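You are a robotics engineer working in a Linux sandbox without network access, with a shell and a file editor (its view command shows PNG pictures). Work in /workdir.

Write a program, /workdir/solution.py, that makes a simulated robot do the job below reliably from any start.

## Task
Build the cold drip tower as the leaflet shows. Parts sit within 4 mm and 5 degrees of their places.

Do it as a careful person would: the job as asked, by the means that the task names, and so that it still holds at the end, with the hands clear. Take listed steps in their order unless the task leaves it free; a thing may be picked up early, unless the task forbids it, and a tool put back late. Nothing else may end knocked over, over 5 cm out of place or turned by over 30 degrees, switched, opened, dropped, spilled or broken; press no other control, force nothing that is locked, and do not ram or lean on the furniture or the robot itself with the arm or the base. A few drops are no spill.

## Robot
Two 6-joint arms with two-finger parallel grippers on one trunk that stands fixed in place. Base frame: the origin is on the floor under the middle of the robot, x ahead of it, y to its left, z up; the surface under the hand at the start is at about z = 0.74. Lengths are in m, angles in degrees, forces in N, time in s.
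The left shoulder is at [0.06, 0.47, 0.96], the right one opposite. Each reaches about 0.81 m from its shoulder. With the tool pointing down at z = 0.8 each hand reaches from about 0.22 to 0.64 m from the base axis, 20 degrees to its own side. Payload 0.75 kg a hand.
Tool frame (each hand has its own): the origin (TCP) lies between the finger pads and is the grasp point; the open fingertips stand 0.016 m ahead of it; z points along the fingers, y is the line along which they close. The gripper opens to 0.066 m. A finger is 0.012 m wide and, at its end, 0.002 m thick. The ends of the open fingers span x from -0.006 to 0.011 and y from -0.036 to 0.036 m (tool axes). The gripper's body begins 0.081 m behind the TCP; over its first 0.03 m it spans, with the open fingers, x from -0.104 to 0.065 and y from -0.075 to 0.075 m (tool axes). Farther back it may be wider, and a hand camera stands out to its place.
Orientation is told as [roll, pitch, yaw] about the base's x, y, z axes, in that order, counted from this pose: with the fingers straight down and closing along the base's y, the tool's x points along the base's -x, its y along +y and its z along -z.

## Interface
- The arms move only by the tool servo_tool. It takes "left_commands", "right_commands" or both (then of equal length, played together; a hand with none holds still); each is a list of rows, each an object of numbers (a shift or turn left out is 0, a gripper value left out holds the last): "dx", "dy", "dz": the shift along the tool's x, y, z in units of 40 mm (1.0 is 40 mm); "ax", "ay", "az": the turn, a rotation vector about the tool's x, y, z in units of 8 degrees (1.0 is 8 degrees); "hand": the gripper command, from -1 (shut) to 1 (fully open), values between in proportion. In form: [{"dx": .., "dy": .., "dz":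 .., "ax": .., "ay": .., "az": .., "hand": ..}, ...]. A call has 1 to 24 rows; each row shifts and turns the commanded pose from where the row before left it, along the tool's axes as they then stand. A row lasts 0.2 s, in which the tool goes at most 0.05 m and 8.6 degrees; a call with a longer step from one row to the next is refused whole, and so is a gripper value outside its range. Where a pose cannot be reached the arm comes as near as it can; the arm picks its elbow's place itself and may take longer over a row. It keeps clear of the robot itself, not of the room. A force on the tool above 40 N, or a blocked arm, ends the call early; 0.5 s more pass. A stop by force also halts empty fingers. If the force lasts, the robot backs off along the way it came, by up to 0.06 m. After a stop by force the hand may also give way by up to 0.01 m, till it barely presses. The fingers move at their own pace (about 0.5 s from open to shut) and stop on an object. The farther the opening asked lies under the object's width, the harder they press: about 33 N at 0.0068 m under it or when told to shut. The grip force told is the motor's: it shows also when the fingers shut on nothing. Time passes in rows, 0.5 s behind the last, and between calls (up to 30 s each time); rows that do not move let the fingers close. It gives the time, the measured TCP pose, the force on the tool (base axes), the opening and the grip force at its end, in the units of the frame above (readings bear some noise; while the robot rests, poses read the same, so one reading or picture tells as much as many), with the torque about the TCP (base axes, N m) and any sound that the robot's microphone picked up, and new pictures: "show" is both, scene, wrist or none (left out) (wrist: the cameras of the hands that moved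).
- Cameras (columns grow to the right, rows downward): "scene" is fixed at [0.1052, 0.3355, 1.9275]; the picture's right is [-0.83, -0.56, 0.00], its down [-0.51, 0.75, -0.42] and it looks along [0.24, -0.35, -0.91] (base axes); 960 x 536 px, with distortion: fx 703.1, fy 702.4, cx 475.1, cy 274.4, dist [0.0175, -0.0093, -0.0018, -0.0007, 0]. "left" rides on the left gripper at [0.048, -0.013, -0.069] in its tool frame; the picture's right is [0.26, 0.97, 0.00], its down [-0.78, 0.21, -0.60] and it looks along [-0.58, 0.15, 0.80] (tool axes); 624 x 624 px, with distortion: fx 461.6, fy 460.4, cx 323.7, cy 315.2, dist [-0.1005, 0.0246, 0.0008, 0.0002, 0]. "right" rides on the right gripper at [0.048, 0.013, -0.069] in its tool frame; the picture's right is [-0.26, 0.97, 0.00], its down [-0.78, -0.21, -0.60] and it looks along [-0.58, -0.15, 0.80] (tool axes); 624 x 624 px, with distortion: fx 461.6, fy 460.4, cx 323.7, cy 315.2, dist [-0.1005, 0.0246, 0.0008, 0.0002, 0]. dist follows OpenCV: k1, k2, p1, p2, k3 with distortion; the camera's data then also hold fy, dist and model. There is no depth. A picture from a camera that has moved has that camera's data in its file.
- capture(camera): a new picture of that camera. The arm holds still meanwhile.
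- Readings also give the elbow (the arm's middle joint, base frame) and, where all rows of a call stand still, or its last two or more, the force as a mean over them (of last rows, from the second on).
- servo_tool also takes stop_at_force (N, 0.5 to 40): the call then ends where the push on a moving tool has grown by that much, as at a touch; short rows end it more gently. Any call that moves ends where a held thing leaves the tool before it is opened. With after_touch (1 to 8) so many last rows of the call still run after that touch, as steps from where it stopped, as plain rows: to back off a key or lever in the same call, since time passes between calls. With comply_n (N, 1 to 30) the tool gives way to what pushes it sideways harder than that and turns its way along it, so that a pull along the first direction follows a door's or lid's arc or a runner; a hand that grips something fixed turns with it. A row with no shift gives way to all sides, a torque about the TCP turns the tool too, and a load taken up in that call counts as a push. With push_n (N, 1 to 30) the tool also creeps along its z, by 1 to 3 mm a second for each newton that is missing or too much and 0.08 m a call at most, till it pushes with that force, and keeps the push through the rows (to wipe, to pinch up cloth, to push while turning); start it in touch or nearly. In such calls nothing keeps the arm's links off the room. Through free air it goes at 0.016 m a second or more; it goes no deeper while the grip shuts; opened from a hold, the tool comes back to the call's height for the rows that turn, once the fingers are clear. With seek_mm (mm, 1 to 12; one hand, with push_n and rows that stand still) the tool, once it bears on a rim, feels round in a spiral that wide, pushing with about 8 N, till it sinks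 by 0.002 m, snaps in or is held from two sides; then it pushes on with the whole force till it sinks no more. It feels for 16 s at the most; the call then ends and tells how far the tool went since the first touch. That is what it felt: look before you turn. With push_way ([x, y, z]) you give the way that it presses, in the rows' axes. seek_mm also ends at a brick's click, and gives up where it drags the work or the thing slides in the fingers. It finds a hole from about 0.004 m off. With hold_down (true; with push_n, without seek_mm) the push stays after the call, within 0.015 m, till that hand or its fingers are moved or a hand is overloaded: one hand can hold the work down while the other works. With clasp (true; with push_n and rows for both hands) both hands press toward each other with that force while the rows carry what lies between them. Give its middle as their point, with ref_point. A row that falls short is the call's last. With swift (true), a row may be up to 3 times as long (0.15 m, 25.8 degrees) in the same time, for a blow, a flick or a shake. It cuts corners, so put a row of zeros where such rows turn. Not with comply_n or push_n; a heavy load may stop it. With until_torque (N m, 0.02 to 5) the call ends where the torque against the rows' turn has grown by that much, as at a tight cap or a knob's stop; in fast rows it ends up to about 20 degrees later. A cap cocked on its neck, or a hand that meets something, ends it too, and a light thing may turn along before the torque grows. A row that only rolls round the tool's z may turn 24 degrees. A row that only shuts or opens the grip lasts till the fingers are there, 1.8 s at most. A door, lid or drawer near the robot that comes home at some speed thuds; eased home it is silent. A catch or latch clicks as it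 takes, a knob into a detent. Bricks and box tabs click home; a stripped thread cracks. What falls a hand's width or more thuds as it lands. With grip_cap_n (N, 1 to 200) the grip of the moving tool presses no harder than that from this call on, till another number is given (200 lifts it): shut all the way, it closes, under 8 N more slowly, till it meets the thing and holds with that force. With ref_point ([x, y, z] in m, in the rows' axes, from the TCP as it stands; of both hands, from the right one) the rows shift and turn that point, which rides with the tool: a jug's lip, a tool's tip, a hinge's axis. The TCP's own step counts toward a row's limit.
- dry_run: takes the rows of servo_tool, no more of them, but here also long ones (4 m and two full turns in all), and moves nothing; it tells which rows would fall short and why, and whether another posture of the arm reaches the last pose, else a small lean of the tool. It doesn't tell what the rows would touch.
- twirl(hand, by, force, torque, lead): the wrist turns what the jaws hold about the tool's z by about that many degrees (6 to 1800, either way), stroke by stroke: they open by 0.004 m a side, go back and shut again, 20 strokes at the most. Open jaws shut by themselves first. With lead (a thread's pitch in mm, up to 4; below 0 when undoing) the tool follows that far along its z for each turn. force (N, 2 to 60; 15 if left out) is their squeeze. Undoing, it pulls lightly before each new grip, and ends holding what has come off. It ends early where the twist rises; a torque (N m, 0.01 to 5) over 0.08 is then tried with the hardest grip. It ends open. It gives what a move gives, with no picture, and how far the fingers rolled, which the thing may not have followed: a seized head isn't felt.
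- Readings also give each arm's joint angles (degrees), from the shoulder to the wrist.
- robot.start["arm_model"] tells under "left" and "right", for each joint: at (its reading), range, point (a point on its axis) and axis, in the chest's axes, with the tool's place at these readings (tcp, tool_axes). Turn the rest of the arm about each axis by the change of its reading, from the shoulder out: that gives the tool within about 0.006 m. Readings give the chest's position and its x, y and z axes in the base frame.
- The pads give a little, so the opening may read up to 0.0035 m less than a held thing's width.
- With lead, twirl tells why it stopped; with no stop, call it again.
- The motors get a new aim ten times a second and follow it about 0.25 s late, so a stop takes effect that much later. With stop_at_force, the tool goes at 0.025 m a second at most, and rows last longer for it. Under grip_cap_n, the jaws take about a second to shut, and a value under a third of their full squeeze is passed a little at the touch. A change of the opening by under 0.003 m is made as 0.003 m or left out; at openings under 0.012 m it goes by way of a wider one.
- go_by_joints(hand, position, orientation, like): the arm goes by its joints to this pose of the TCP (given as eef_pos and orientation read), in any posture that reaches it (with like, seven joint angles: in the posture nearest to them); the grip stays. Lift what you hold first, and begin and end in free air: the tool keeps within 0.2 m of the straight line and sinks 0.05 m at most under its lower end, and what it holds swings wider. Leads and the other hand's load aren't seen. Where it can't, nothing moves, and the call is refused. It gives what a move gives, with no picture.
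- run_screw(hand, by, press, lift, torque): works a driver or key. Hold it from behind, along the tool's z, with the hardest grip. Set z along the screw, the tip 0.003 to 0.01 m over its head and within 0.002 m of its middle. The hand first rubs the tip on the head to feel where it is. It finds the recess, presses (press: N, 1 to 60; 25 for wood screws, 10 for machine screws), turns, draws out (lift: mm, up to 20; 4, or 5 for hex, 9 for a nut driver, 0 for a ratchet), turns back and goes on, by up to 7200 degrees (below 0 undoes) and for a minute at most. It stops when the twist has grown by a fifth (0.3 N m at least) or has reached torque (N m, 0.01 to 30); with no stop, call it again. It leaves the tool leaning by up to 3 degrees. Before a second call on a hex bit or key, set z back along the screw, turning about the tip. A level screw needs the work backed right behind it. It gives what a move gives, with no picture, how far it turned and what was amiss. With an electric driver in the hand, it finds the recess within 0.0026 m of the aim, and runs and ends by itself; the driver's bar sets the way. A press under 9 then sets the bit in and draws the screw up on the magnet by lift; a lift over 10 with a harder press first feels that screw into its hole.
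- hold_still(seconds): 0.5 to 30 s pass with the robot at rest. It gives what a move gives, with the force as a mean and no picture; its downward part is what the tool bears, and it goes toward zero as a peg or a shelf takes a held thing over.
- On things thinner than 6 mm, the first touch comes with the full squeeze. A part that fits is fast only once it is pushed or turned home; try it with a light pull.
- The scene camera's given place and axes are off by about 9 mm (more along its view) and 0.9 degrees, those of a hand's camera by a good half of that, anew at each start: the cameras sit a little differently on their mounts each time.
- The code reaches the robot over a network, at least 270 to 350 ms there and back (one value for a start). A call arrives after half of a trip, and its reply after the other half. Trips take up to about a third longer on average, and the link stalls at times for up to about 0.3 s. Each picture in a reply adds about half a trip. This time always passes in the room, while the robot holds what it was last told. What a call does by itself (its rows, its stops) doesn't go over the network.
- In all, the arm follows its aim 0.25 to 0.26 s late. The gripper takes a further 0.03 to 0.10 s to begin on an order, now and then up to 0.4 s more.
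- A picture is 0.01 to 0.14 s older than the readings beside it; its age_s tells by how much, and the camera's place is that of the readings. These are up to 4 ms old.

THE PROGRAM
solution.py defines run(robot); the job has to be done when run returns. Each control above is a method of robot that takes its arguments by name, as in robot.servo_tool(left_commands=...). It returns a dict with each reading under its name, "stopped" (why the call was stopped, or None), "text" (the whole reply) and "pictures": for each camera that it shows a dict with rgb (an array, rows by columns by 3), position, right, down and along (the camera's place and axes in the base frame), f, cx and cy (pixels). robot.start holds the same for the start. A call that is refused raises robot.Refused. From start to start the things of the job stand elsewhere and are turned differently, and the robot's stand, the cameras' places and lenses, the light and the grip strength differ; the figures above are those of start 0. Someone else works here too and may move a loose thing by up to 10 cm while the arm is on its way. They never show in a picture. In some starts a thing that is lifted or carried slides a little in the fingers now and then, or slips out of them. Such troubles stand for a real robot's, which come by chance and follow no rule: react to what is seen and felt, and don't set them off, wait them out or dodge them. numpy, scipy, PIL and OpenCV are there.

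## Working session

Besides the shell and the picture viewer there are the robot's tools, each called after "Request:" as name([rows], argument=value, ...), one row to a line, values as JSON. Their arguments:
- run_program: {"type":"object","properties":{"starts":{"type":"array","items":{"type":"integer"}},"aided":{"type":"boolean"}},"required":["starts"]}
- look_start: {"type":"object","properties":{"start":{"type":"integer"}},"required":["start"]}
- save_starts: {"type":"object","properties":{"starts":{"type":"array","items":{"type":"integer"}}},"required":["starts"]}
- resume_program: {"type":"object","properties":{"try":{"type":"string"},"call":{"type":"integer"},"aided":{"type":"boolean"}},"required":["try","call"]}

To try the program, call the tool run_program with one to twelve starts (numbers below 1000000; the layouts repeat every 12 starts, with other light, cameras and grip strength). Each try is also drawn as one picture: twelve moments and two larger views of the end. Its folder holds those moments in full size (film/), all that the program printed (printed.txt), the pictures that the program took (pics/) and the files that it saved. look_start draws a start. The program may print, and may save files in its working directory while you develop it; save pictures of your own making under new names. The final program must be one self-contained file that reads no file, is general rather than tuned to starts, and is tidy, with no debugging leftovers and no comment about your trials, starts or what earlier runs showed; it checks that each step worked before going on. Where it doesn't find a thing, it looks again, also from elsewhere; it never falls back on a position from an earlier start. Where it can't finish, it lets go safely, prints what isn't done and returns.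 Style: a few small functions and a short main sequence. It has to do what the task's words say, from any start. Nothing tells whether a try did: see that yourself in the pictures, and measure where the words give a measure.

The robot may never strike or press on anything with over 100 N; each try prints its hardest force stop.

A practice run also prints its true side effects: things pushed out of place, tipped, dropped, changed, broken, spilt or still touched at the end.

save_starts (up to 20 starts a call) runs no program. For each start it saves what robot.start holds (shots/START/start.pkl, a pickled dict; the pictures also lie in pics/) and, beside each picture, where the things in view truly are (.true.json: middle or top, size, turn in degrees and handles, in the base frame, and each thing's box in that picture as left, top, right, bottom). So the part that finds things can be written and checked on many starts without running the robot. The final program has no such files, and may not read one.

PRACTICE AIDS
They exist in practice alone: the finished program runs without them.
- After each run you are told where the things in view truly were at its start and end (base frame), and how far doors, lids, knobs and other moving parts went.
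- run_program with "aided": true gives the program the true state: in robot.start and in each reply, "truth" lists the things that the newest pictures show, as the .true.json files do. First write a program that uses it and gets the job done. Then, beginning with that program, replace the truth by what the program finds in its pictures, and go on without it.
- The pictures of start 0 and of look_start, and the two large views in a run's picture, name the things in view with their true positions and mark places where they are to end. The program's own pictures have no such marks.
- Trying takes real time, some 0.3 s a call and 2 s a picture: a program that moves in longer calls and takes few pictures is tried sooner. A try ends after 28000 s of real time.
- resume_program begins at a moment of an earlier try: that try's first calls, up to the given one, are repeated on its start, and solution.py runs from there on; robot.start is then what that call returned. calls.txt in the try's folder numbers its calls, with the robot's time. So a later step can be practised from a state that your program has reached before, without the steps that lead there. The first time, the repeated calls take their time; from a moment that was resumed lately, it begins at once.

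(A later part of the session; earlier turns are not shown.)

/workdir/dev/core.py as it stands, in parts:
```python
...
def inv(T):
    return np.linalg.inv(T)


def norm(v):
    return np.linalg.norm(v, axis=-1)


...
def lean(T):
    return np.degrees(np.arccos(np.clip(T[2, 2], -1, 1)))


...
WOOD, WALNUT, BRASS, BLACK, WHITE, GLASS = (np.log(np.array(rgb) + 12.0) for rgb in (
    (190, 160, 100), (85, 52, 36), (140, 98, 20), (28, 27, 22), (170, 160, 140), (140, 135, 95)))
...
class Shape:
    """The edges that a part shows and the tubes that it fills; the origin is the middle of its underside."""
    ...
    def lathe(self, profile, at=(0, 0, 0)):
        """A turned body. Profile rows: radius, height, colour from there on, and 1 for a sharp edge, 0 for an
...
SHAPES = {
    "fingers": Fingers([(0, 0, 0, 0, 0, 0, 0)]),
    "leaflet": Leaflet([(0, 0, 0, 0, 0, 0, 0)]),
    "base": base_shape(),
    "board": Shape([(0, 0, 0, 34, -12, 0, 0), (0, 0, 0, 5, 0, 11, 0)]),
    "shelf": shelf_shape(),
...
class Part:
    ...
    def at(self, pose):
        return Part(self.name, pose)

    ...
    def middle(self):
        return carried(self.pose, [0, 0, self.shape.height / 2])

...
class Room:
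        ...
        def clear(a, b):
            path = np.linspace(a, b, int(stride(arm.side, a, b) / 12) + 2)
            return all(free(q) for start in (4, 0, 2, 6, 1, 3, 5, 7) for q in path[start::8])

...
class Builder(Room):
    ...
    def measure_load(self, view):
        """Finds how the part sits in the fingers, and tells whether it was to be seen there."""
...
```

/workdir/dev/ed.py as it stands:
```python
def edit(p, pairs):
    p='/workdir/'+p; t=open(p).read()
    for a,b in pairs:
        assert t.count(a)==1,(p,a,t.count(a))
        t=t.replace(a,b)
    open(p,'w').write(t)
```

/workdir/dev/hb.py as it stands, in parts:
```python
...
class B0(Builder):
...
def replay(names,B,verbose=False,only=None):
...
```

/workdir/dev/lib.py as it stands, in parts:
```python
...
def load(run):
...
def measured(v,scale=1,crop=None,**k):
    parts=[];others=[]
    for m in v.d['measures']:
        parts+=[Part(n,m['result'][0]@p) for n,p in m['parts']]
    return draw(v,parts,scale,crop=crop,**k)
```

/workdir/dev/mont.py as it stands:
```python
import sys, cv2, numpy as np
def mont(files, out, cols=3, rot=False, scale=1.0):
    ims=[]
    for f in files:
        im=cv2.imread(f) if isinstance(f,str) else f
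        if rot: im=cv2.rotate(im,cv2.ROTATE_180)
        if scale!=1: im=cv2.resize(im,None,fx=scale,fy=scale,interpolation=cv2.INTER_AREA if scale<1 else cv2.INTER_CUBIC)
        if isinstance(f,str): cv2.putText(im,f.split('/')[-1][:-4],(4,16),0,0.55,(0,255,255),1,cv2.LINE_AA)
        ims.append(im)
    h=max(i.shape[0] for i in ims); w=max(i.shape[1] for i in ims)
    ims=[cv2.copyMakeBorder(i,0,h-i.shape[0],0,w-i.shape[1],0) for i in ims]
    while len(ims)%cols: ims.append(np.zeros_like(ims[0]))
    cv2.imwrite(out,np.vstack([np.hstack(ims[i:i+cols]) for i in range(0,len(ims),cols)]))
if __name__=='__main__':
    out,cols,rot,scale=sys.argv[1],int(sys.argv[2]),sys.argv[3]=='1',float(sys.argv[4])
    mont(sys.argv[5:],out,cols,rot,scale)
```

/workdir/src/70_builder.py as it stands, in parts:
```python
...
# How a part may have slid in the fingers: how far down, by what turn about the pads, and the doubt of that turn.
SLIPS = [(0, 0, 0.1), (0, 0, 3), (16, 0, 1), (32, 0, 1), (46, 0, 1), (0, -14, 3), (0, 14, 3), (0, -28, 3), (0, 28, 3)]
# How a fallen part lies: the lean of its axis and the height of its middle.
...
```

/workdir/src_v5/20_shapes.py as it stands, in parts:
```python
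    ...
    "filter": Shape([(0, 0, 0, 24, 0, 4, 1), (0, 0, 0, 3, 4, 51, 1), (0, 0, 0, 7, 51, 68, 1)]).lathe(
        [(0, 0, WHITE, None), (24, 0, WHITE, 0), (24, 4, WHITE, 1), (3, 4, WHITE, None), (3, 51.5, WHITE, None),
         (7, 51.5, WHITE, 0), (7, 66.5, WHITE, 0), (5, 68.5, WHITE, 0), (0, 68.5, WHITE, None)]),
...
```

```bash
cd /workdir/dev; cat hb.py; cat hb2.py
```

```text
"""hb.py names: replays the in-hand measurement"""
from lib import *
import collections,os
TN={v:k for k,v in NAMES.items()}
HALF=dict(carafe=42,pillar=63,shelf=6,chamber=38,filter=34,flask=45,lid=15.5)
SEQ=pickle.load(open('/workdir/v/hb.pkl','rb'))
def view(d,arm):
    arm.reading,arm.opening=d['reading'],d['opening']; p=dict(d['pic']); p['rgb']=cv2.imdecode(p['rgb'],1)
    v=View(arm,p); v.rgb=p['rgb']; v.number=d['i']; v.tag=d['run'][-2:]+d['tag']; v.d=d; return v
class B0(Builder):
    def __init__(s): s.o=[]
    def parts(s,but=()): return s.o
def replay(names,B,verbose=False,only=None):
    R=collections.defaultdict(list); TL=[]
    for seq in SEQ:
        m=seq[0]['measures'][0]; name=m['parts'][0][0]
        if name not in names or only and not only(seq): continue
        arm=FakeArm(seq[0]['side'],seq[0]['cal']); n=0
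        for k,d in enumerate(seq):
            v=view(d,arm); B.o=[Part(*x) for x in d['measures'][0]['others']]
            if k==0: arm.load=Part(name,inv(v.hand)@m['parts'][0][1])
            B.measure_load(v); T=d['measures'][-1]
            if T['who']!='measure_tower': continue
            n+=1; tower=upright(T['result'][0]@T['frame'],T['frame'][2,3]); pose=v.hand@arm.load.pose
            cal=tower@shift(z=740-tower[2,3]); cal=cal@spin(Z,-120*round(bearing((inv(d['base'])@cal)[:,0])/120))@inv(d['base'])
            ts=[(carried(cal,np.array(t['centre'])*1000),t) for t in d['truth'] if t['name']==TN[name]]
            mid=carried(pose,[0,0,HALF[name]])
            if not ts: continue
            c,t=min(ts,key=lambda x:norm(x[0]-mid))
            if name=='shelf': c=c-16*(cal@spin(Z,t['yaw']+90))[:3,0]
            if norm(c-mid)>20: continue
            if t['tilt']>1:
                TL.append('%s %s/%d %s true %.1f got %.1f mid %.1f'%(name,d['run'][-2:],d['i'],d['tag'],t['tilt'],lean(pose),norm(c-mid))); continue
            foot=c-[0,0,HALF[name]]; h=spin(Z,-bearing(-v.hand[:,0]))[:3,:3]; e=h@(pose[:3,3]-foot)
            R[name+str(int(tower[2,3]//100)),d['tag'] if n<3 else 'later'].append((d['run'][-2:],d['i'],e))
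            if verbose: print(d['run'],d['i'],d['tag'],e,'lean %.1f'%lean(pose),t['tilt'])
    for k,L in sorted(R.items()):
        E=np.array([l[2] for l in L]); r=norm(E[:,:2]-[-1,0]); w=np.argsort(-r)[:4]
        print('%-9s%-6s'%k,'%3d'%len(L),'mean',E.mean(0).round(1),'sd',E.std(0).round(1),'>2.5: %d'%(r>2.5).sum(),' '.join('%s/%d(%.1f,%.1f)'%(L[j][0],L[j][1],*E[j,:2]) for j in w),flush=True)
    print(len(TL),'tilted;','; '.join(l for l in TL if abs(float(l.split()[4])-float(l.split()[6]))>1.2))
if __name__=='__main__': replay(sys.argv[1].split(','),B0())
from hb import *
import sys
def pillar(top_sharp, dense, band=1):
    s=Shape([(0, 0, 0, 11, 0, 100, 1), (0, 0, 0, 5, 100, 124, 1)])
    s.lathe([(0, 0, BRASS, None), (10.8, 0, BRASS, 0), (10.8, 16, WALNUT, band), (10.8, 100, WALNUT, top_sharp),
         (4.9, 100, BRASS, None), (4.9, 122.5, BRASS, 0), (2.7, 126, BRASS, 0), (0, 126, BRASS, None)])
    return s
class B1(B0):
    sv=0.5; margin=0.05
    def measure_load(self, view):
        arm, pads, tried = view.arm, view.hand @ shift(3, 0, 8), []
        part = arm.load.at(view.hand @ arm.load.pose)
        move, match, _ = self.measure(view, [part], pads, grid(x=(9, 0.75), z=(12, 1)), [1.5, 0.4, 1.5, 0.3, self.sv, 0.3], self.parts())
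        tried.append((match+self.margin, part.at(move @ part.pose)))
        for slid in (0, -14, 14, -28, 28):
            if tried[-1][0] > 0.5 and len(tried)>1: break
            part = arm.load.at(pads @ spin(Y, slid) @ inv(pads) @ view.hand @ arm.load.pose)
            move, match, _ = self.measure(view, [part], pads, grid(x=(9, 0.75), z=(12, 1), v=(8, 1)),
                                          [1.5, 0.4, 1.5, 0.6, 3, 0.6], self.parts())
            tried.append((match - abs(slid) / 300, part.at(move @ part.pose)))
        match, part = max(tried, key=first)
        if match > 0.3:
            arm.load = part.at(inv(view.hand) @ part.pose)
        return match > 0.3
k=sys.argv[1]
if k=='a': SHAPES['pillar']=pillar(1,0); replay(['pillar'],B0())
if k=='b': B=B1(); B.sv=0.1; B.margin=0.1; replay(['pillar'],B)
if k=='c': SHAPES['pillar']=pillar(1,0); B=B1(); B.sv=0.1; B.margin=0.1; replay(['pillar'],B)
if k=='0': replay(['pillar'],B0())

N=['carafe','shelf','chamber','filter','flask','lid']
if k=='n0': replay(N,B0())
if k=='n1': B=B1(); B.sv=0.1; B.margin=0.1; replay(N,B)
```

```bash
cd /workdir/dev; cat > peg.py <<'E'
from lib import *
from hb import B0
import pickle
for run in ('016_start36','016_start37','016_start38','018_start44','019_start49'):
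    arms,V,calls=load(run); B=B0(); f=B.measure; R=[]
    def m(*a):
        x=f(*a); p=a[1][0].at(x[0]@a[1][0].pose); R.append('%.2f/%d z%d l%d'%(x[1],x[2],p.middle[2],lean(p.pose))); return x
    B.measure=m; held=None
    for v in V:
        ms=[x for x in v.d['measures'] if x['who']=='measure_load']
        if not ms or ms[0]['parts'][0][0]!='pillar' or v.opening>12:
            held=None; continue
        if held is None: held=Part('pillar',inv(v.hand)@ms[0]['parts'][0][1])
        v.arm.load=held; B.o=[Part(*x) for x in ms[0]['others']]; R.clear()
        B.measure_load(v); held=v.arm.load; p=held.at(v.hand@held.pose)
        t=min([(np.array(t['centre'])*1000,t['tilt']) for t in v.truth if t['name']=='walnut pillar'],key=lambda t:norm(t[0]-p.middle))
        print(run[-2:],v.number,'open %.1f'%v.opening,'err',(p.middle-t[0]).round(),'lean %d/%d'%(lean(p.pose),t[1]),'tz',t[0][2],'|',' ; '.join(R))
E
OMP_NUM_THREADS=1 python3 peg.py
```

```text
36 87 open 8.8 err [ 6. -1. 29.] lean 0/6 tz 826.0 | 0.24/59 z854 l0 ; 0.60/53 z854 l5 ; 0.10/59 z840 l0 ; 0.36/54 z826 l1 ; 0.21/55 z812 l1 ; 0.33/85 z855 l14 ; 0.44/51 z854 l9 ; 0.13/76 z861 l30 ; 0.32/46 z857 l21
36 88 open 8.8 err [ 9. -6. 29.] lean 5/9 tz 826.0 | 0.19/54 z846 l5 ; 0.18/55 z846 l7 ; 0.14/58 z838 l5 ; 0.21/55 z822 l5 ; 0.11/52 z810 l5 ; 0.09/72 z854 l17 ; 0.33/41 z851 l17 ; 0.10/83 z857 l33 ; 0.40/40 z852 l21
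36 89 open 9.0 err [ 10. -10.  29.] lean 14/8 tz 826.0 | 0.12/58 z856 l14 ; 0.09/56 z855 l14 ; 0.19/61 z838 l14 ; 0.19/53 z822 l14 ; 0.12/49 z808 l14 ; 0.11/72 z856 l27 ; 0.11/50 z860 l4 ; 0.16/62 z860 l42 ; 0.14/44 z858 l18
36 90 open 8.8 err [ 9.  4. 22.] lean 7/8 tz 826.0 | 0.17/59 z848 l25 ; 0.22/60 z850 l24 ; 0.24/59 z834 l25 ; 0.15/50 z818 l26 ; 0.17/44 z806 l26 ; 0.27/78 z851 l37 ; 0.23/46 z849 l10 ; 0.21/49 z859 l53 ; 0.53/40 z848 l7
36 91 open 8.5 err [7. 4. 0.] lean 9/10 tz 826.0 | 0.48/39 z846 l9 ; 0.53/40 z847 l10 ; 0.76/40 z826 l9
36 92 open 8.5 err [ 6.  5. -0.] lean 7/9 tz 826.0 | 0.50/40 z826 l11 ; 0.74/37 z825 l7 ; 0.32/37 z810 l11 ; 0.09/42 z793 l10 ; 0.02/17 z779 l11 ; 0.63/45 z825 l4 ; 0.49/40 z825 l13 ; 0.63/46 z825 l3 ; 0.36/32 z839 l40
36 93 open 8.5 err [6. 5. 0.] lean 7/9 tz 829.0 | 0.62/41 z829 l10 ; 0.79/38 z829 l7
36 94 open 8.5 err [ 8.  4. -1.] lean 9/13 tz 838.0 | 0.75/43 z837 l9 ; 0.71/43 z837 l9
36 95 open 8.5 err [6. 5. 1.] lean 3/4 tz 856.0 | 0.48/43 z856 l5 ; 0.88/40 z856 l3
36 96 open 8.5 err [6. 5. 1.] lean 1/2 tz 854.0 | 0.74/41 z855 l0 ; 0.98/40 z854 l1
36 97 open 8.5 err [5. 6. 1.] lean 0/0 tz 857.0 | 0.80/40 z858 l1 ; 0.96/40 z858 l0
36 98 open 8.5 err [ 3.  5. -0.] lean 0/1 tz 839.0 | 0.86/40 z838 l0 ; 0.86/40 z838 l0
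37 82 open 8.7 err [-0. -1.  1.] lean 0/0 tz 818.0 | 0.63/86 z844 l0 ; 0.61/86 z845 l0 ; 0.68/89 z835 l0 ; 0.89/88 z818 l0
37 83 open 8.9 err [-0. -1.  1.] lean 1/2 tz 941.0 | 0.66/88 z942 l1 ; 0.68/86 z942 l1 ; 0.48/87 z926 l1 ; 0.40/83 z910 l1 ; 0.31/66 z896 l2 ; 0.67/88 z942 l1 ; 0.63/80 z942 l2 ; 0.57/80 z947 l37 ; 0.53/76 z941 l5
37 84 open 9.3 err [-2. -1. -1.] lean 9/8 tz 940.0 | 0.14/91 z936 l1 ; 0.61/69 z939 l9 ; 0.10/83 z917 l0 ; 0.04/79 z901 l1 ; 0.02/68 z886 l1 ; 0.34/89 z935 l16 ; 0.49/59 z939 l15 ; 0.31/67 z937 l31 ; 0.51/57 z942 l21
37 85 open 9.5 err [-4.  1. -1.] lean 12/8 tz 940.0 | 0.16/76 z938 l6 ; 0.22/70 z938 l2 ; 0.10/69 z920 l6 ; 0.05/65 z905 l6 ; 0.02/51 z890 l6 ; 0.36/96 z939 l20 ; 0.58/56 z939 l12 ; 0.31/83 z944 l33 ; 0.45/52 z941 l21
37 86 open 9.0 err [-1. -1. -0.] lean 2/3 tz 939.0 | 0.40/55 z939 l10 ; 0.84/49 z938 l2
37 87 open 9.9 err [-7.  2.  1.] lean 13/7 tz 940.0 | 0.21/52 z937 l6 ; 0.31/46 z939 l3 ; 0.07/47 z923 l6 ; 0.04/43 z906 l6 ; 0.00/20 z891 l6 ; 0.19/58 z939 l19 ; 0.65/40 z941 l13 ; 0.32/74 z949 l38 ; 0.61/39 z942 l18
37 88 open 8.5 err [-1. -2. -0.] lean 34/33 tz 817.0 | 0.22/39 z810 l8 ; 0.35/39 z811 l10 ; 0.13/39 z796 l7 ; 0.13/41 z781 l8 ; 0.06/19 z767 l8 ; 0.54/51 z816 l29 ; 0.25/36 z808 l1 ; 0.70/54 z816 l34 ; 0.15/34 z817 l19
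38 50 open 9.0 err [1. 2. 2.] lean 2/2 tz 803.0 | 0.52/84 z850 l1 ; 0.56/82 z849 l1 ; 0.62/97 z831 l2 ; 0.74/101 z817 l2 ; 0.80/110 z804 l2 ; 0.55/93 z841 l2 ; 0.40/86 z844 l3 ; 0.22/66 z849 l27 ; 0.19/62 z852 l29
38 51 open 8.7 err [ 28. -24. -15.] lean 32/6 tz 813.0 | 0.36/113 z791 l0 ; 0.55/96 z793 l5 ; 0.55/94 z777 l3 ; 0.50/80 z761 l3 ; 0.45/71 z746 l3 ; 0.34/102 z792 l12 ; 0.54/95 z793 l6 ; 0.81/90 z797 l32 ; 0.37/82 z794 l11
44 80 open 8.7 err [ 5. -0. -0.] lean 1/1 tz 819.0 | 0.68/75 z849 l0 ; 0.72/74 z849 l1 ; 0.85/62 z832 l1 ; 0.92/69 z818 l1
44 81 open 8.7 err [4. 0. 1.] lean 0/1 tz 826.0 | 0.80/70 z826 l0 ; 0.80/69 z826 l0
44 82 open 8.7 err [ 5. -0.  1.] lean 1/3 tz 827.0 | 0.58/68 z828 l1 ; 0.72/65 z827 l1 ; 0.64/68 z811 l0 ; 0.44/65 z796 l0 ; 0.33/55 z782 l0 ; 0.69/68 z826 l0 ; 0.72/64 z827 l2 ; 0.45/97 z829 l15 ; 0.54/62 z826 l6
44 83 open 8.7 err [ 4. -0. -0.] lean 2/2 tz 829.0 | 0.52/64 z829 l2 ; 0.67/62 z829 l1 ; 0.52/64 z811 l1 ; 0.39/60 z797 l1 ; 0.29/51 z783 l2 ; 0.57/61 z833 l1 ; 0.72/60 z828 l2 ; 0.43/92 z830 l19 ; 0.64/60 z828 l5
44 84 open 8.7 err [ 7. -2. -0.] lean 3/0 tz 830.0 | 0.65/61 z829 l3 ; 0.68/58 z830 l0 ; 0.69/61 z828 l2 ; 0.39/55 z797 l2 ; 0.26/46 z784 l2 ; 0.66/60 z829 l2 ; 0.69/57 z828 l2 ; 0.43/82 z833 l20 ; 0.60/57 z829 l4
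44 85 open 8.7 err [ 4.  0. -0.] lean 0/1 tz 803.0 | 0.53/59 z803 l1 ; 0.75/58 z802 l0 ; 0.59/60 z787 l0 ; 0.37/55 z770 l1 ; 0.25/47 z757 l1 ; 0.73/58 z803 l0 ; 0.73/57 z801 l3 ; 0.45/89 z801 l18 ; 0.37/53 z804 l10
49 52 open 8.8 err [ 1. -2.  0.] lean 0/0 tz 819.0 | 0.82/56 z847 l0 ; 0.82/55 z847 l0 ; 0.74/58 z834 l0 ; 0.85/62 z819 l0
49 53 open 8.8 err [ 1. -4.  1.] lean 0/1 tz 812.0 | 0.85/62 z813 l0 ; 0.89/61 z812 l1
49 54 open 5.9 err [-0. -3. -1.] lean 2/2 tz 822.0 | 0.44/60 z815 l2 ; 0.82/49 z821 l2
49 55 open 5.3 err [ 0. -3. -0.] lean 1/2 tz 825.0 | 0.63/46 z824 l1 ; 0.89/46 z824 l1
49 56 open 5.3 err [ 0. -3.  0.] lean 3/3 tz 825.0 | 0.51/45 z825 l2 ; 0.90/43 z825 l3
49 57 open 4.6 err [ 0. -3.  0.] lean 2/2 tz 827.0 | 0.46/41 z827 l2 ; 0.91/39 z827 l2
```

```bash
cd /workdir; sed -i 's/(16, 0, 1), (32, 0, 1), (46, 0, 1)/(16, 0, 2), (32, 0, 2), (46, 0, 2)/' src/70_builder.py; python3 dev/build.py dev/spy.py; cd dev; OMP_NUM_THREADS=1 python3 peg.py | cut -c1-62; python3 show.py 016_start38 50,51 p; cat > /tmp/a.py <<'E'
import sys; sys.path.insert(0,'/workdir/dev')
from lib import *
arms,V,calls=load('016_start38')
for i in (50,51): print([(t['centre'],t['tilt']) for t in V[i].truth if t['name']=='walnut pillar'])
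E
python3 /tmp/a.py; (OMP_NUM_THREADS=1 python3 hb.py pillar > /tmp/p1.txt &  OMP_NUM_THREADS=1 python3 hb.py carafe,shelf,chamber > /tmp/p2.txt & OMP_NUM_THREADS=1 python3 hb.py filter,flask,lid > /tmp/p3.txt; wait); cat /tmp/p?.txt | cut -c1-170
```

```text
36 87 open 8.8 err [5. 5. 0.] lean 4/6 tz 826.0 | 0.24/59 z854
36 88 open 8.8 err [4. 7. 1.] lean 11/9 tz 826.0 | 0.25/53 z82
36 89 open 9.0 err [ 5.  5. -0.] lean 8/8 tz 826.0 | 0.23/50 z
36 90 open 8.8 err [16. -4.  1.] lean 3/8 tz 826.0 | 0.38/51 z
36 91 open 8.5 err [16. -3. -0.] lean 1/10 tz 826.0 | 0.43/49 
36 92 open 8.5 err [14. -2. -0.] lean 1/9 tz 826.0 | 0.31/50 z
36 93 open 8.5 err [13.  1. -0.] lean 2/9 tz 829.0 | 0.40/49 z
36 94 open 8.5 err [15. -2. -1.] lean 3/13 tz 838.0 | 0.41/49 
36 95 open 8.5 err [6. 5. 1.] lean 4/4 tz 856.0 | 0.38/49 z857
36 96 open 8.5 err [6. 4. 1.] lean 0/2 tz 854.0 | 0.88/40 z854
36 97 open 8.5 err [5. 6. 1.] lean 0/0 tz 857.0 | 0.75/40 z858
36 98 open 8.5 err [ 3.  5. -0.] lean 0/1 tz 839.0 | 0.86/40 z
37 82 open 8.7 err [-0. -1.  1.] lean 0/0 tz 818.0 | 0.63/86 z
37 83 open 8.9 err [-0. -1.  1.] lean 1/2 tz 941.0 | 0.65/88 z
37 84 open 9.3 err [-2. -1. -1.] lean 9/8 tz 940.0 | 0.14/91 z
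37 85 open 9.5 err [-5.  1. -1.] lean 13/8 tz 940.0 | 0.15/72 
37 86 open 9.0 err [-1. -1. -0.] lean 2/3 tz 939.0 | 0.38/54 z
37 87 open 9.9 err [-7.  2.  1.] lean 13/7 tz 940.0 | 0.21/52 
37 88 open 8.5 err [-1. -2. -0.] lean 34/33 tz 817.0 | 0.23/39
38 50 open 9.0 err [1. 2. 2.] lean 2/2 tz 803.0 | 0.52/84 z850
38 51 open 8.7 err [ 28. -24. -15.] lean 32/6 tz 813.0 | 0.34/
44 80 open 8.7 err [ 4. -0. -0.] lean 1/1 tz 819.0 | 0.68/75 z
44 81 open 8.7 err [4. 0. 1.] lean 0/1 tz 826.0 | 0.80/69 z826
44 82 open 8.7 err [ 5. -0.  0.] lean 3/3 tz 827.0 | 0.57/68 z
44 83 open 8.7 err [ 5. -1.  0.] lean 1/2 tz 829.0 | 0.63/64 z
44 84 open 8.7 err [ 9. -3. -0.] lean 6/0 tz 830.0 | 0.60/65 z
44 85 open 8.7 err [4. 0. 0.] lean 0/1 tz 803.0 | 0.57/64 z803
49 52 open 8.8 err [ 1. -2.  0.] lean 0/0 tz 819.0 | 0.82/56 z
49 53 open 8.8 err [ 1. -4.  1.] lean 0/1 tz 812.0 | 0.85/62 z
49 54 open 5.9 err [-0. -3. -1.] lean 2/2 tz 822.0 | 0.44/60 z
49 55 open 5.3 err [ 0. -3. -0.] lean 1/2 tz 825.0 | 0.60/46 z
49 56 open 5.3 err [ 0. -3.  0.] lean 3/3 tz 825.0 | 0.51/45 z
49 57 open 4.6 err [ 0. -3.  0.] lean 2/2 tz 827.0 | 0.53/41 z
[([0.457, -0.245, 0.825], 0), ([0.28, 0.069, 0.803], 2), ([0.423, -0.14, 0.825], 0), ([0.573, 0.154, 0.815], 0), ([0.572, 0.098, 0.815], 0), ([0.57, 0.042, 0.815], 0)]
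[([0.457, -0.245, 0.825], 0), ([0.417, 0.142, 0.813], 6), ([0.423, -0.14, 0.825], 0), ([0.573, 0.154, 0.815], 0), ([0.572, 0.098, 0.815], 0), ([0.57, 0.042, 0.815], 0)]
pillar7  later    5 mean [-1.6 -0.9  1.5] sd [0.9 0.9 0.6] >2.5: 1 32/73(-2.8,-2.4) 33/53(-2.2,-0.9) 18/47(-1.6,-1.2) 37/48(-0.0,0.1)
pillar7  lower   40 mean [-1.1 -0.4  1.1] sd [1.3 0.7 0.6] >2.5: 2 33/59(-5.0,-1.6) 17/28(-4.0,1.7) 20/41(1.2,0.2) 35/36(0.7,-1.1)
pillar7  put     53 mean [-1.  -0.3  0.9] sd [1.2 0.7 0.6] >2.5: 4 33/58(-4.6,-1.7) 20/40(2.2,0.1) 18/45(1.8,-1.1) 36/81(-3.5,-0.9)
pillar8  later   22 mean [-0.2 -0.1  1. ] sd [1.3 0.8 0.6] >2.5: 2 20/73(2.9,0.4) 12/77(-3.6,-1.4) 32/116(-3.0,-1.3) 17/86(0.8,1.5)
pillar8  lower   39 mean [-0.8 -0.3  1.1] sd [1.  0.6 0.5] >2.5: 0 17/76(-3.2,-1.2) 35/97(1.1,-0.0) 12/95(0.5,-1.2) 37/78(-2.8,0.7)
pillar8  put     57 mean [-0.2 -0.1  1.1] sd [2.9 1.7 0.5] >2.5: 8 37/160(11.8,-1.2) 37/142(11.0,-2.0) 37/178(11.1,-1.4) 37/124(-1.5,10.8)
39 tilted; pillar 12/28 lower true 2.0 got 0.1 mid 2.3; pillar 13/28 lower true 2.0 got 0.3 mid 2.9; pillar 13/40 lower true 2.0 got 0.4 mid 2.4; pillar 19/28 lower true 
carafe7  later    5 mean [ 0.1 -0.1  0.9] sd [1.3 0.7 0.8] >2.5: 1 32/66(2.3,-1.1) 20/23(0.4,-0.4) 32/65(-0.2,-0.4) 38/28(-1.5,0.6)
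carafe7  lower   15 mean [-0.4  0.2  0.2] sd [1.  0.6 0.5] >2.5: 0 37/29(1.0,0.8) 32/64(0.8,-0.5) 18/22(-0.0,1.5) 17/22(0.5,0.3)
carafe7  put     17 mean [-0.6  0.3  0.5] sd [0.7 0.7 0.5] >2.5: 0 35/23(0.4,0.6) 33/44(-1.4,1.3) 39/30(0.1,-0.8) 13/21(-0.4,1.2)
chamber8 later    4 mean [-0.1 -1.2  0.8] sd [0.4 0.7 0.8] >2.5: 0 36/139(0.1,-1.9) 36/140(0.2,-1.7) 31/55(0.3,-0.1) 33/78(-0.8,-0.9)
chamber8 lower   13 mean [-0.9 -0.1  0.7] sd [0.6 0.9 0.4] >2.5: 0 12/58(-1.9,-1.8) 13/52(-1.6,1.5) 32/97(0.5,0.3) 36/138(-1.2,-1.3)
chamber8 put     16 mean [-0.3 -0.1  0.6] sd [1.  0.6 0.7] >2.5: 1 31/53(2.6,0.3) 20/52(1.1,0.1) 36/137(-0.0,-1.2) 32/96(0.5,0.0)
shelf8   later    2 mean [-0.2  0.4  1. ] sd [0.  0.4 0.2] >2.5: 0 30/81(-0.2,0.8) 30/47(-0.2,-0.1)
shelf8   lower   20 mean [-0.4  0.1  0.8] sd [0.6 0.4 0.6] >2.5: 0 37/54(0.5,0.3) 30/121(0.3,0.5) 13/46(0.3,0.3) 20/47(0.1,0.4)
shelf8   put     22 mean [-0.3  0.2  0.7] sd [0.5 0.5 0.6] >2.5: 0 30/80(0.3,0.9) 30/156(0.4,0.3) 37/53(0.4,0.2) 30/120(0.4,0.4)
shelf9   later    2 mean [-0.9  0.2  0.3] sd [0.5 0.6 0.5] >2.5: 0 31/117(-0.4,0.8) 12/139(-1.3,-0.4)
shelf9   lower   11 mean [-0.4 -0.3  0.3] sd [0.7 0.5 0.5] >2.5: 0 19/82(0.7,-0.1) 13/82(-0.8,-1.5) 39/91(0.4,-0.3) 34/115(0.1,-0.6)
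shelf9   put     10 mean [-0.3 -0.3  0.4] sd [0.9 0.6 0.6] >2.5: 0 12/100(1.1,0.2) 17/103(0.2,-1.3) 19/81(0.4,-0.7) 36/186(-2.3,-0.7)
23 tilted; carafe 15/21 put true 3.0 got 1.4 mid 1.5; carafe 15/23 lower true 2.0 got 0.3 mid 1.4; carafe 20/22 put true 2.0 got 0.5 mid 1.6
filter8  lower   15 mean [-0.9 -0.2  2.4] sd [1.3 0.7 0.6] >2.5: 1 36/146(2.0,-1.2) 33/84(-3.4,-0.1) 32/103(0.8,-1.0) 37/66(0.8,0.4)
filter8  put     15 mean [-0.7  0.1  2.5] sd [0.6 0.9 0.6] >2.5: 0 36/145(0.4,-1.2) 12/63(-1.3,-1.6) 39/66(-1.3,-1.4) 13/57(-0.7,1.2)
flask9   later    1 mean [-0.5  0.1  0.3] sd [0. 0. 0.] >2.5: 0 32/154(-0.5,0.1)
flask9   lower   12 mean [-1.1  0.2  0.3] sd [0.8 0.9 0.4] >2.5: 0 13/88(-1.2,1.9) 31/123(0.7,0.8) 36/193(-1.3,-1.6) 20/91(-2.4,-0.0)
flask9   put     13 mean [-1.2  0.4  0.2] sd [0.6 0.8 0.5] >2.5: 0 19/87(0.0,1.6) 13/87(-1.4,1.8) 12/144(-2.3,0.2) 36/192(-0.7,-1.2)
lid10    later    9 mean [ 0.6 -0.9  0.2] sd [1.  0.9 0.4] >2.5: 4 32/162(1.9,-0.0) 32/163(1.8,-0.2) 36/201(0.3,-2.3) 32/161(1.6,-0.2)
lid10    lower   11 mean [-0.7  0.4  0.2] sd [1.  0.9 0.3] >2.5: 1 31/129(1.2,1.2) 36/199(-0.4,-2.2) 13/94(-0.4,1.4) 14/128(-2.3,0.4)
lid10    put     15 mean [-0.7  0.4  0.5] sd [1.  0.9 0.4] >2.5: 1 32/160(1.5,0.9) 36/198(-0.3,-2.1) 31/128(0.1,1.7) 32/159(0.8,0.4)
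1 tilted; 
```

```bash
cd /workdir/dev; cat > /tmp/f.py <<'E'
import sys; sys.path.insert(0,'/workdir/dev')
from hb import *
r,t,k0=map(float,sys.argv[1:4])
SHAPES['filter']=Shape([(0, 0, 0, 24, 0, 4, 1), (0, 0, 0, 3, 4, 51, 1), (0, 0, 0, 7, 51, 68, 1)]).lathe(
        [(0, 0, WHITE, None), (r, 0, WHITE, 0), (r, t, WHITE, 1), (3, t, WHITE, None), (3, 51.5+k0, WHITE, None),
         (7, 51.5+k0, WHITE, 0), (7, 66.5+k0, WHITE, 0), (5, 68.5+k0, WHITE, 0), (0, 68.5+k0, WHITE, None)])
print(sys.argv[1:]); replay(['filter'],B0())
E
for a in "24.4 4 0" "24 5.5 0" "24 4 1.5" "24.4 4 1"; do OMP_NUM_THREADS=1 python3 /tmp/f.py $a > "/tmp/f_$a.txt" & done; wait; cat /tmp/f_*.txt | cut -c1-100; python3 - <<'E'
import sys; sys.path.insert(0,'/workdir/dev')
from lib import *
arms,V,calls=load('019_start50')
print([t for t in V[0].truth+V[1].truth+V[4].truth+V[5].truth if 'filter' in t['name']][:1])
ids=[v.number for v in V if any(m['parts'][0][0]=='filter' for m in v.d['measures'])]; print(ids)
mont([measured(V[i],1.5,crop=([m for m in V[i].d['measures']][0]['parts'][0][1][:3,3]+[0,0,30],180)) for i in ids[:6]],'/workdir/v/a.png',3)
E
```

```text
['24', '4', '1.5']
filter8  lower   15 mean [-1.  -0.2  2.7] sd [1.2 0.7 0.5] >2.5: 1 36/146(1.8,-1.2) 33/84(-3.4,-0.1)
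filter8  put     15 mean [-0.7  0.1  2.5] sd [0.6 0.9 0.6] >2.5: 0 36/145(0.4,-1.2) 12/63(-1.3,-1.6)
0 tilted; 
['24', '5.5', '0']
filter8  lower   15 mean [-0.9 -0.2  1.1] sd [1.3 0.7 0.5] >2.5: 1 36/146(1.7,-1.2) 33/84(-3.4,-0.1)
filter8  put     15 mean [-0.6  0.1  0.9] sd [0.6 0.9 0.6] >2.5: 0 36/145(0.4,-1.2) 12/63(-1.2,-1.6)
0 tilted; 
['24.4', '4', '0']
filter8  lower   15 mean [ 0.2 -0.4  0.7] sd [1.3 0.7 0.6] >2.5: 2 36/146(2.8,-1.4) 32/103(2.3,-1.3)
filter8  put     15 mean [ 0.5 -0.1  0.6] sd [0.7 0.8 0.6] >2.5: 2 36/145(1.4,-1.4) 32/102(1.7,-0.3)
0 tilted; 
['24.4', '4', '1']
filter8  lower   15 mean [ 0.3 -0.3  0.6] sd [1.2 0.7 0.5] >2.5: 3 36/146(2.8,-1.4) 32/103(2.3,-1.2)
filter8  put     15 mean [ 0.4 -0.1  0.6] sd [0.7 0.8 0.6] >2.5: 2 36/145(1.4,-1.4) 32/102(1.6,-0.3)
0 tilted; 
[{'name': 'white filter', 'centre': [0.445, -0.524, 0.774], 'size': [0.048, 0.048, 0.068], 'yaw': -59.0, 'tilt': 0, 'foot_top_z': [0.74, 0.808]}]
[67, 68, 69]
```

View /workdir/v/a.png

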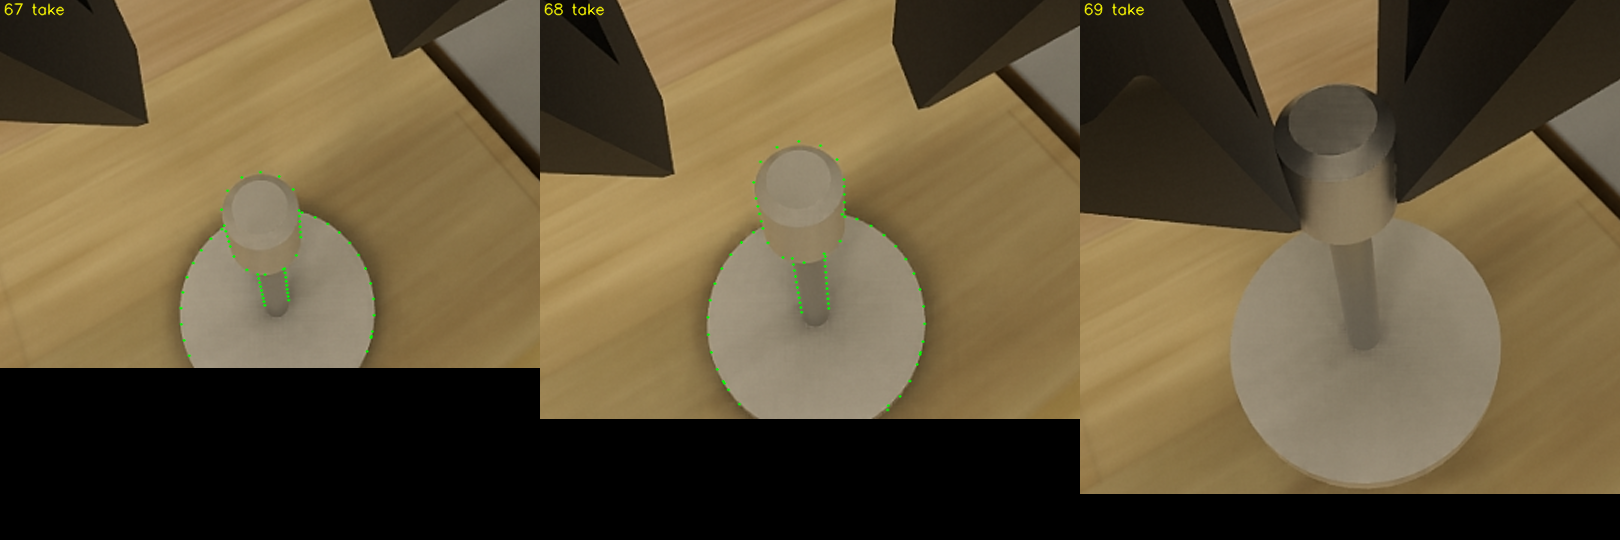

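```bash
cd /workdir; python3 - <<'E'
import sys; sys.path.insert(0,'dev'); from ed import edit
edit('src/20_shapes.py',[('''Shape([(0, 0, 0, 24, 0, 4, 1), (0, 0, 0, 3, 4, 51, 1)''','''Shape([(0, 0, 0, 24, 0, 5, 1), (0, 0, 0, 3, 5, 51, 1)'''),
('''[(0, 0, WHITE, None), (24, 0, WHITE, 0), (24, 4, WHITE, 1), (3, 4, WHITE, None), (3, 51.5, WHITE, None),''','''[(0, 2, WHITE, None), (24, 2, WHITE, 0), (24, 5.5, WHITE, 1), (3, 5.5, WHITE, None), (3, 51.5, WHITE, None),''')])
E
python3 dev/build.py dev/spy.py; cd dev; OMP_NUM_THREADS=1 python3 hb.py filter | cut -c1-120; cat dry.py | head -60
```

```text
filter8  lower   15 mean [-0.9 -0.2  1.2] sd [1.2 0.7 0.6] >2.5: 1 36/146(1.7,-1.2) 33/84(-3.4,-0.1) 32/103(0.7,-1.0) 13
filter8  put     15 mean [-0.8  0.1  1.1] sd [0.6 0.9 0.6] >2.5: 0 36/145(0.3,-1.2) 12/63(-1.3,-1.6) 39/66(-1.4,-1.4) 13
0 tilted; 
"""offline planning test: dry.py first last [shake]"""
from lib import *
import json,time
LEAF={0:(741,-80),1:(622,-72),2:(715,-206),4:(771,2),5:(710,-56),6:(729,-74),7:(718,60),8:(717,22),9:(776,65),10:(709,60),11:(703,-114),3:(715,40)}
def layout(s):
    T={}
    for cam in ('scene','left','right'):
        d=json.load(open(f'/workdir/shots/{s}/pics/000_{cam}.true.json'))
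        d=d if isinstance(d,list) else d.get('things',d)
        for t in d:
            if t['name'] in NAMES: T[(t['name'],tuple(t['centre']))]=t
    return [Part(NAMES[n],shift(c[0]*1000,c[1]*1000,t['foot_top_z'][0]*1000)@spin(Z,t['yaw']+90)@shift(-16*(n=='walnut shelf'))) for (n,c),t in T.items()]
class DryArm(Arm):
    def __init__(s,robot,side):
        s.side=side; s.zero=s.flex=s.bias=np.zeros(6); s.reading=parked(side); s.opening=66; s.load=s.way_out=None; s.command=0; s.dist=0
        s.mount=shift(48,13 if side=='right' else -13,-69); sg=1 if side=='right' else -1
        s.mount[:3,:3]=np.array([[-.26*sg,.97,0],[-.78,-.21*sg,-.6],[-.58,-.15*sg,.8]]).T; s.mount=twist(untwist(s.mount))
    def follow(s,path):
        if min(map(slack,path))<min(-4,slack(s.joints)-1): raise Trouble('cant reach %s'%min(map(slack,path)))
        for q in path:
            s.dist+=stride(s.side,s.reading,q); s.reading=q
            if s.load: B.lean=max(B.lean,lean(s.pose@s.load.pose))
            B.top=max(B.top,s.pose[2,3])
        return np.zeros(6)
    def jump(s,q): s.reading=q
    def learn(s,*a): pass
    def grip(s,o): s.opening=o if o else GRIPS[B.steps[0][0]][3]-1.5
    def look(s): return s
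core.Arm=DryArm
class Dry(Builder):
    def measure_part(s,v,part): return part.at(part.pose)
    def measure_load(s,v): return True
    def measure_fit(s,v,seat): return seat.pose
    def plan(s):
        r=Builder.plan(s); s.log.append('%s%s%.0f%s'%(r[2].name[:2]+('*%.0f@%.0f(%d,%d)'%(lean(r[2].pose),bearing(r[2].pose[:,2]),*r[2].middle[:2]) if r[2].fallen else ''),r[0].side[0].upper(),180-lean(r[1]),'' if r[4] else '>(%d,%d)'%tuple(r[3].pose[:2,3]))); return r
    def route(s,arm,goal):
        t=time.time(); r=Builder.route(s,arm,goal); t=time.time()-t
        if t>1.5: s.log.append('[route %.0fs %d]'%(t,len(r)))
        return r
if __name__=='__main__':
  for s in range(int(sys.argv[1]),int(sys.argv[2])):
    B=Dry(None); B.log=[]; B.lean=B.top=0; P=layout(s%12); t0=time.time()
    B.fixtures=[Part('leaflet',shift(LEAF[s%12][0]-96,LEAF[s%12][1],740))]
    if s>=12:
        rng=np.random.default_rng(s)
        for p in P:
            if p.name!='pillar' and (p.name=='base' or rng.random()<.4):
                for _ in range(50):
                    q=p.at(shift(*(spin(Z,rng.uniform(0,360))[:3,0]*rng.uniform(40,90)))@p.pose@spin(Z,rng.uniform(-15,15)))
                    if min(o.gap(q.surface) for o in P+B.fixtures if o is not p)>(25 if p.name=='base' else 12) and q.surface[:,0].min()>min(o.surface[:,0].min() for o in P): p.pose=q.pose; break
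    if s>=120:
        for k in rng.choice([k for k,p in enumerate(P) if p.name in FALLEN and (p.name!='pillar' or rng.random()<.3)],3,replace=False):
            p=P[k]; L=list(lying(p.name))
            for _ in range(200):
                q=p.at(shift(*(p.pose[:2,3]+spin(Z,rng.uniform(0,360))[:2,0]*rng.uniform(30,160)))@L[rng.integers(len(L))])
                if min(o.gap(q.surface) for o in P+B.fixtures if o is not p)>(30 if p.name=='pillar' else 10) and q.surface[:,0].min()>230: p.pose=q.pose; break
    B.tower=[p for p in P if p.name=='base']
    for p in P:
        if p.name!='base': B.add_loose(p)
    if len(B.loose)!=13: print(s,'has',len(B.loose)); continue
```

```bash
cd /workdir/dev; nproc; for a in "0 6" "6 12" "12 24" "24 36"; do OMP_NUM_THREADS=1 timeout 550 python3 dry.py $a > "/tmp/d_$a.txt" 2>&1 & done; wait; cat /tmp/d_*.txt | cut -c1-220
```

```text
2
0 OK [ 539. -124.] 75s lean 11 top 1204 dist 32 caR10 piL10>(341,-46) piR20 piL38 piL10>(341,-46) piR10 shR10 chR20 fiR20 piL10>(341,33) piR30 [route 2s 3] piL46 piL20>(341,-6) piR10 shL10>(381,13) shR10 flR30 liR30
1 OK [405. -64.] 63s lean 13 top 1251 dist 23 caR0 piL30 piL30 piL10 shL10 [route 2s 2] chR20 fiR10 piL38 piL38 piL10 shL20 [route 3s 2] flR20 liR20
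2 OK [ 470. -183.] 91s lean 8 top 1220 dist 32 caR10 piR38 piL10>(318,-7) piR10 piL10>(318,-7) piR10 shR0 chR10 fiR10 piL46 piL20>(318,-7) piR10 [route 2s 3] piL30>(358,-7) piR10 shL0>(358,-27) shR10 flR10 liR20
3 OK [484.  28.] 64s lean 16 top 1255 dist 22 caL20 piL20 piL10 piL30 [route 2s 4] shL10 chR30 fiL30 piL30 piL30 piL10 shL20 flR46 liR46 [route 3s 3]
4 OK [524. -29.] 60s lean 14 top 1193 dist 24 caR20 piL46 piL20 piL38 shL20 chR30 fiR30 piL54 piL30 [route 2s 3] piL10>(338,3) piR20 shR30 flR38 liR46
5 OK [ 488. -114.] 76s lean 12 top 1192 dist 34 caR10 piL10>(359,-34) piR10 piL10>(359,-34) piR10 piL30 shR10 chR10 fiR10 piL10>(339,5) piR20 piL38 piL20>(339,5) piR10 shL0>(339,-14) shR10 flR20 liR30
12 OK [ 478. -106.] 84s lean 15 top 1200 dist 33 caR10 piL20>(381,-63) piR20 piL20>(381,-63) [route 2s 3] piR10 piL30 shR20 chR20 fiR10 piL10>(341,-3) piR20 piL20>(341,-3) piR10 piL30 shL38 [route 2s 3] flR20 liR30
13 OK [402. -20.] 66s lean 13 top 1176 dist 22 caR0 piL20 piL10 piL20 shL10 chL20 fiR10 piL30 piL10 piL30 shL10>(538,229) shL10 flR20 liR30
14 OK [ 498. -234.] 91s lean 11 top 1206 dist 32 caR10 piR38 piL10>(318,-7) piR10 piL10>(318,-7) piR10 shR0 chR10 fiR10 piR46 piL10>(318,-7) piR10 piL20>(318,-7) piR10 shL0>(318,-47) shR10 [route 2s 3] flR10 liR20
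15 OK [473. -28.] 68s lean 12 top 1194 dist 24 caR10 piL30 piL10 piL38 shL10 chR20 fiR20 piL38 piL20 piL10>(316,-7) piR10 shL20 flR30 liR38
16 OK [483.  29.] 60s lean 13 top 1190 dist 22 caR30 piL30 piL10 [route 2s 3] piL20 shL10 chR30 fiR38 piL38 piL30 [route 2s 3] piL10 shL20 [route 2s 3] flR46 liR46
17 OK [454. -77.] 50s lean 11 top 1228 dist 26 caR10 piL46 piL20 piL38 shR10 chR10 fiR10 piL20 piL10>(299,-35) piR20 [route 2s 3] piL46 shL30 flR20 liR30
18 OK [499. -30.] 37s lean 17 top 1191 dist 23 caR20 piL46 piL10 piL30 shR20 chR20 fiR30 piL46 [route 2s 3] piL20 piL38 shL30 [route 3s 3] flR38 liR38
19 OK [477. -46.] 43s lean 21 top 1225 dist 25 caR10 piL20 piL10>(314,-33) piR20 piL30 shL20 chR20 fiR20 piL54 [route 3s 3] piL20 piL38 shL30 [route 3s 3] flR30 liR30
20 OK [487.  88.] 31s lean 12 top 1200 dist 25 caR38 piL20 piL10 piL10 shL0 chR0>(303,-61) chL10 fiL30 piL30 piL10 piL10 shL10 flL30 liR10>(343,-41) liL30
24 OK [510. -71.] 77s lean 14 top 1204 dist 31 caR10 piL10>(341,33) piR30 piL20 piL10>(341,33) piR10 shR20 chR20 fiR20 piL10>(341,33) piR30 piL30 piL20>(341,-6) piR10 shL38 [route 2s 4] flR30 liR38
25 FAIL [378. -34.] 66s lean 9 top 1121 dist 23 caR0 piL20 piL10 piL20 shL20 [route 2s 2] chR10 fiR10 piL20 piL10 piL30 !!the shelf is out of reach !!the shelf is out of reach !!the shelf is out of reach
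26 OK [ 499. -125.] 79s lean 11 top 1188 dist 31 caR10 piR38 piL10>(305,42) piR10 piL30 shR0 chR10 fiR10 piL10>(305,42) piR30 piL20>(345,2) [route 2s 2] piR10 piL38 shL0>(345,2) shR10 flR20 liR30
27 OK [466. -25.] 60s lean 13 top 1193 dist 22 caR10 piL30 piL30 piL10 shL10 chR20 fiR30 piL38 piL20 piL38 [route 2s 5] shL20 flR30 liR38 [route 2s 3]
28 OK [497.  12.] 57s lean 15 top 1197 dist 22 caR20 piL30 piL10 piL30 shL10 chR30 fiR38 [route 3s 3] piL38 piL38 piL20 shL20 flR46 [route 2s 2] liR46
29 OK [484. -68.] 66s lean 14 top 1185 dist 26 caR10 piL10>(318,-2) piR20 piL20 piL38 shL20 chR10 fiR20 piL54 piL30 piL46 shL0>(358,57) shR10 flR30 liR30
30 OK [446. -20.] 35s lean 9 top 1185 dist 22 caR10 piL30 piL10 piL20 shL10 chR10 fiR20 piL38 piL10 piL30 shL20 flR30 liR30
31 OK [500.  -5.] 53s lean 21 top 1188 dist 22 caR20 piL38 piL10 piL30 shL10 chL30 fiR30 piL46 piL20 piL30 [route 2s 3] shL30 [route 9s 3] flR38 liR46
32 OK [466.  93.] 26s lean 13 top 1159 dist 21 caR38 piL10 piL10 piL10 shL0 chR38 fiL30 piL20 piL10 piL10 shL10 flL20 liR54
33 OK [498.  61.] 20s lean 21 top 1254 dist 21 caL30 piL30 piL20 piL10 shL10 chL20 fiR46 piL30 piL20 piL20 shL10 flR54 liR54 [route 2s 2]
6 OK [422. -74.] 51s lean 15 top 1168 dist 22 caR10 piL30 piL38 piL10 shL10 chR10 fiR10 piL46 piL38 piL20 shL30 [route 2s 3] flR20 liR20
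7 OK [464.  20.] 57s lean 16 top 1200 dist 21 caL10 piL30 piL20 piL10 shL10 chR30 fiR30 piL38 piL20 piL10 shL20 [route 2s 3] flR38 [route 2s 3] liR46
8 OK [499.  26.] 58s lean 14 top 1191 dist 23 caR30 piL30 piL20 piL10 shL10 chR30 fiR38 piL38 piL30 piL10 shL20 flL38 liR46
9 OK [500.  -8.] 52s lean 13 top 1255 dist 21 caR20 piL38 piL30 piL10 shL10 chL30 fiR30 piL46 piL38 piL20 shL30 [route 3s 3] flR38 liR46
10 OK [473.  31.] 70s lean 14 top 1216 dist 24 caR20 piL30 piL10 piL20 shL0 chR30 fiR38 piL30 piL30 piL10 shL10 flR46 [route 2s 3] liL38 [route 2s 3]
11 OK [ 449. -112.] 87s lean 13 top 1203 dist 30 caR10 piL20 piR38 piL10>(316,-58) piR10 shR10 chR0 fiR10 piL10>(316,1) piR20 piL30 piL20>(316,1) piR10 shL38 flR20 liR30
```

```bash
cd /workdir/dev; sed -n 60,90p dry.py; sed 's/^    print(s,/    print([(p.name,p.pose[:2,3].round(),round(bearing(p.pose[:,0]))) for p in B.loose]); print(s,/' dry.py > /tmp/dry2.py; cp /tmp/dry2.py dry2.py; OMP_NUM_THREADS=1 python3 dry2.py 25 26 | cut -c1-400
```

```text
    if len(B.loose)!=13: print(s,'has',len(B.loose)); continue
    fails=0
    while B.steps and B.setbacks<3:
        try:
            if B.setbacks: B.free_hand(); B.overview()
            for _ in range(4):
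                a,g,p,goal,d=B.plan(); B.take(a,p,g); B.put(a,goal,d)
                if d: break
            B.setbacks=0
        except Trouble as e:
            B.log.append('!!'+str(e)); B.setbacks+=1
    print(s,'OK' if not B.steps else 'FAIL',B.tower[0].pose[:2,3].round(),'%.0fs lean %.0f top %.0f dist %.0f'%(time.time()-t0,B.lean,B.top,sum(a.dist for a in B.arms)/1000),' '.join(B.log),flush=True)
[('shelf', array([254., 119.]), -1), ('flask', array([ 431., -244.]), 118), ('lid', array([ 468., -372.]), -79)]
25 FAIL [378. -34.] 27s lean 9 top 1121 dist 23 caR0 piL20 piL10 piL20 shL20 chR10 fiR10 piL20 piL10 piL30 !!the shelf is out of reach !!the shelf is out of reach !!the shelf is out of reach
```

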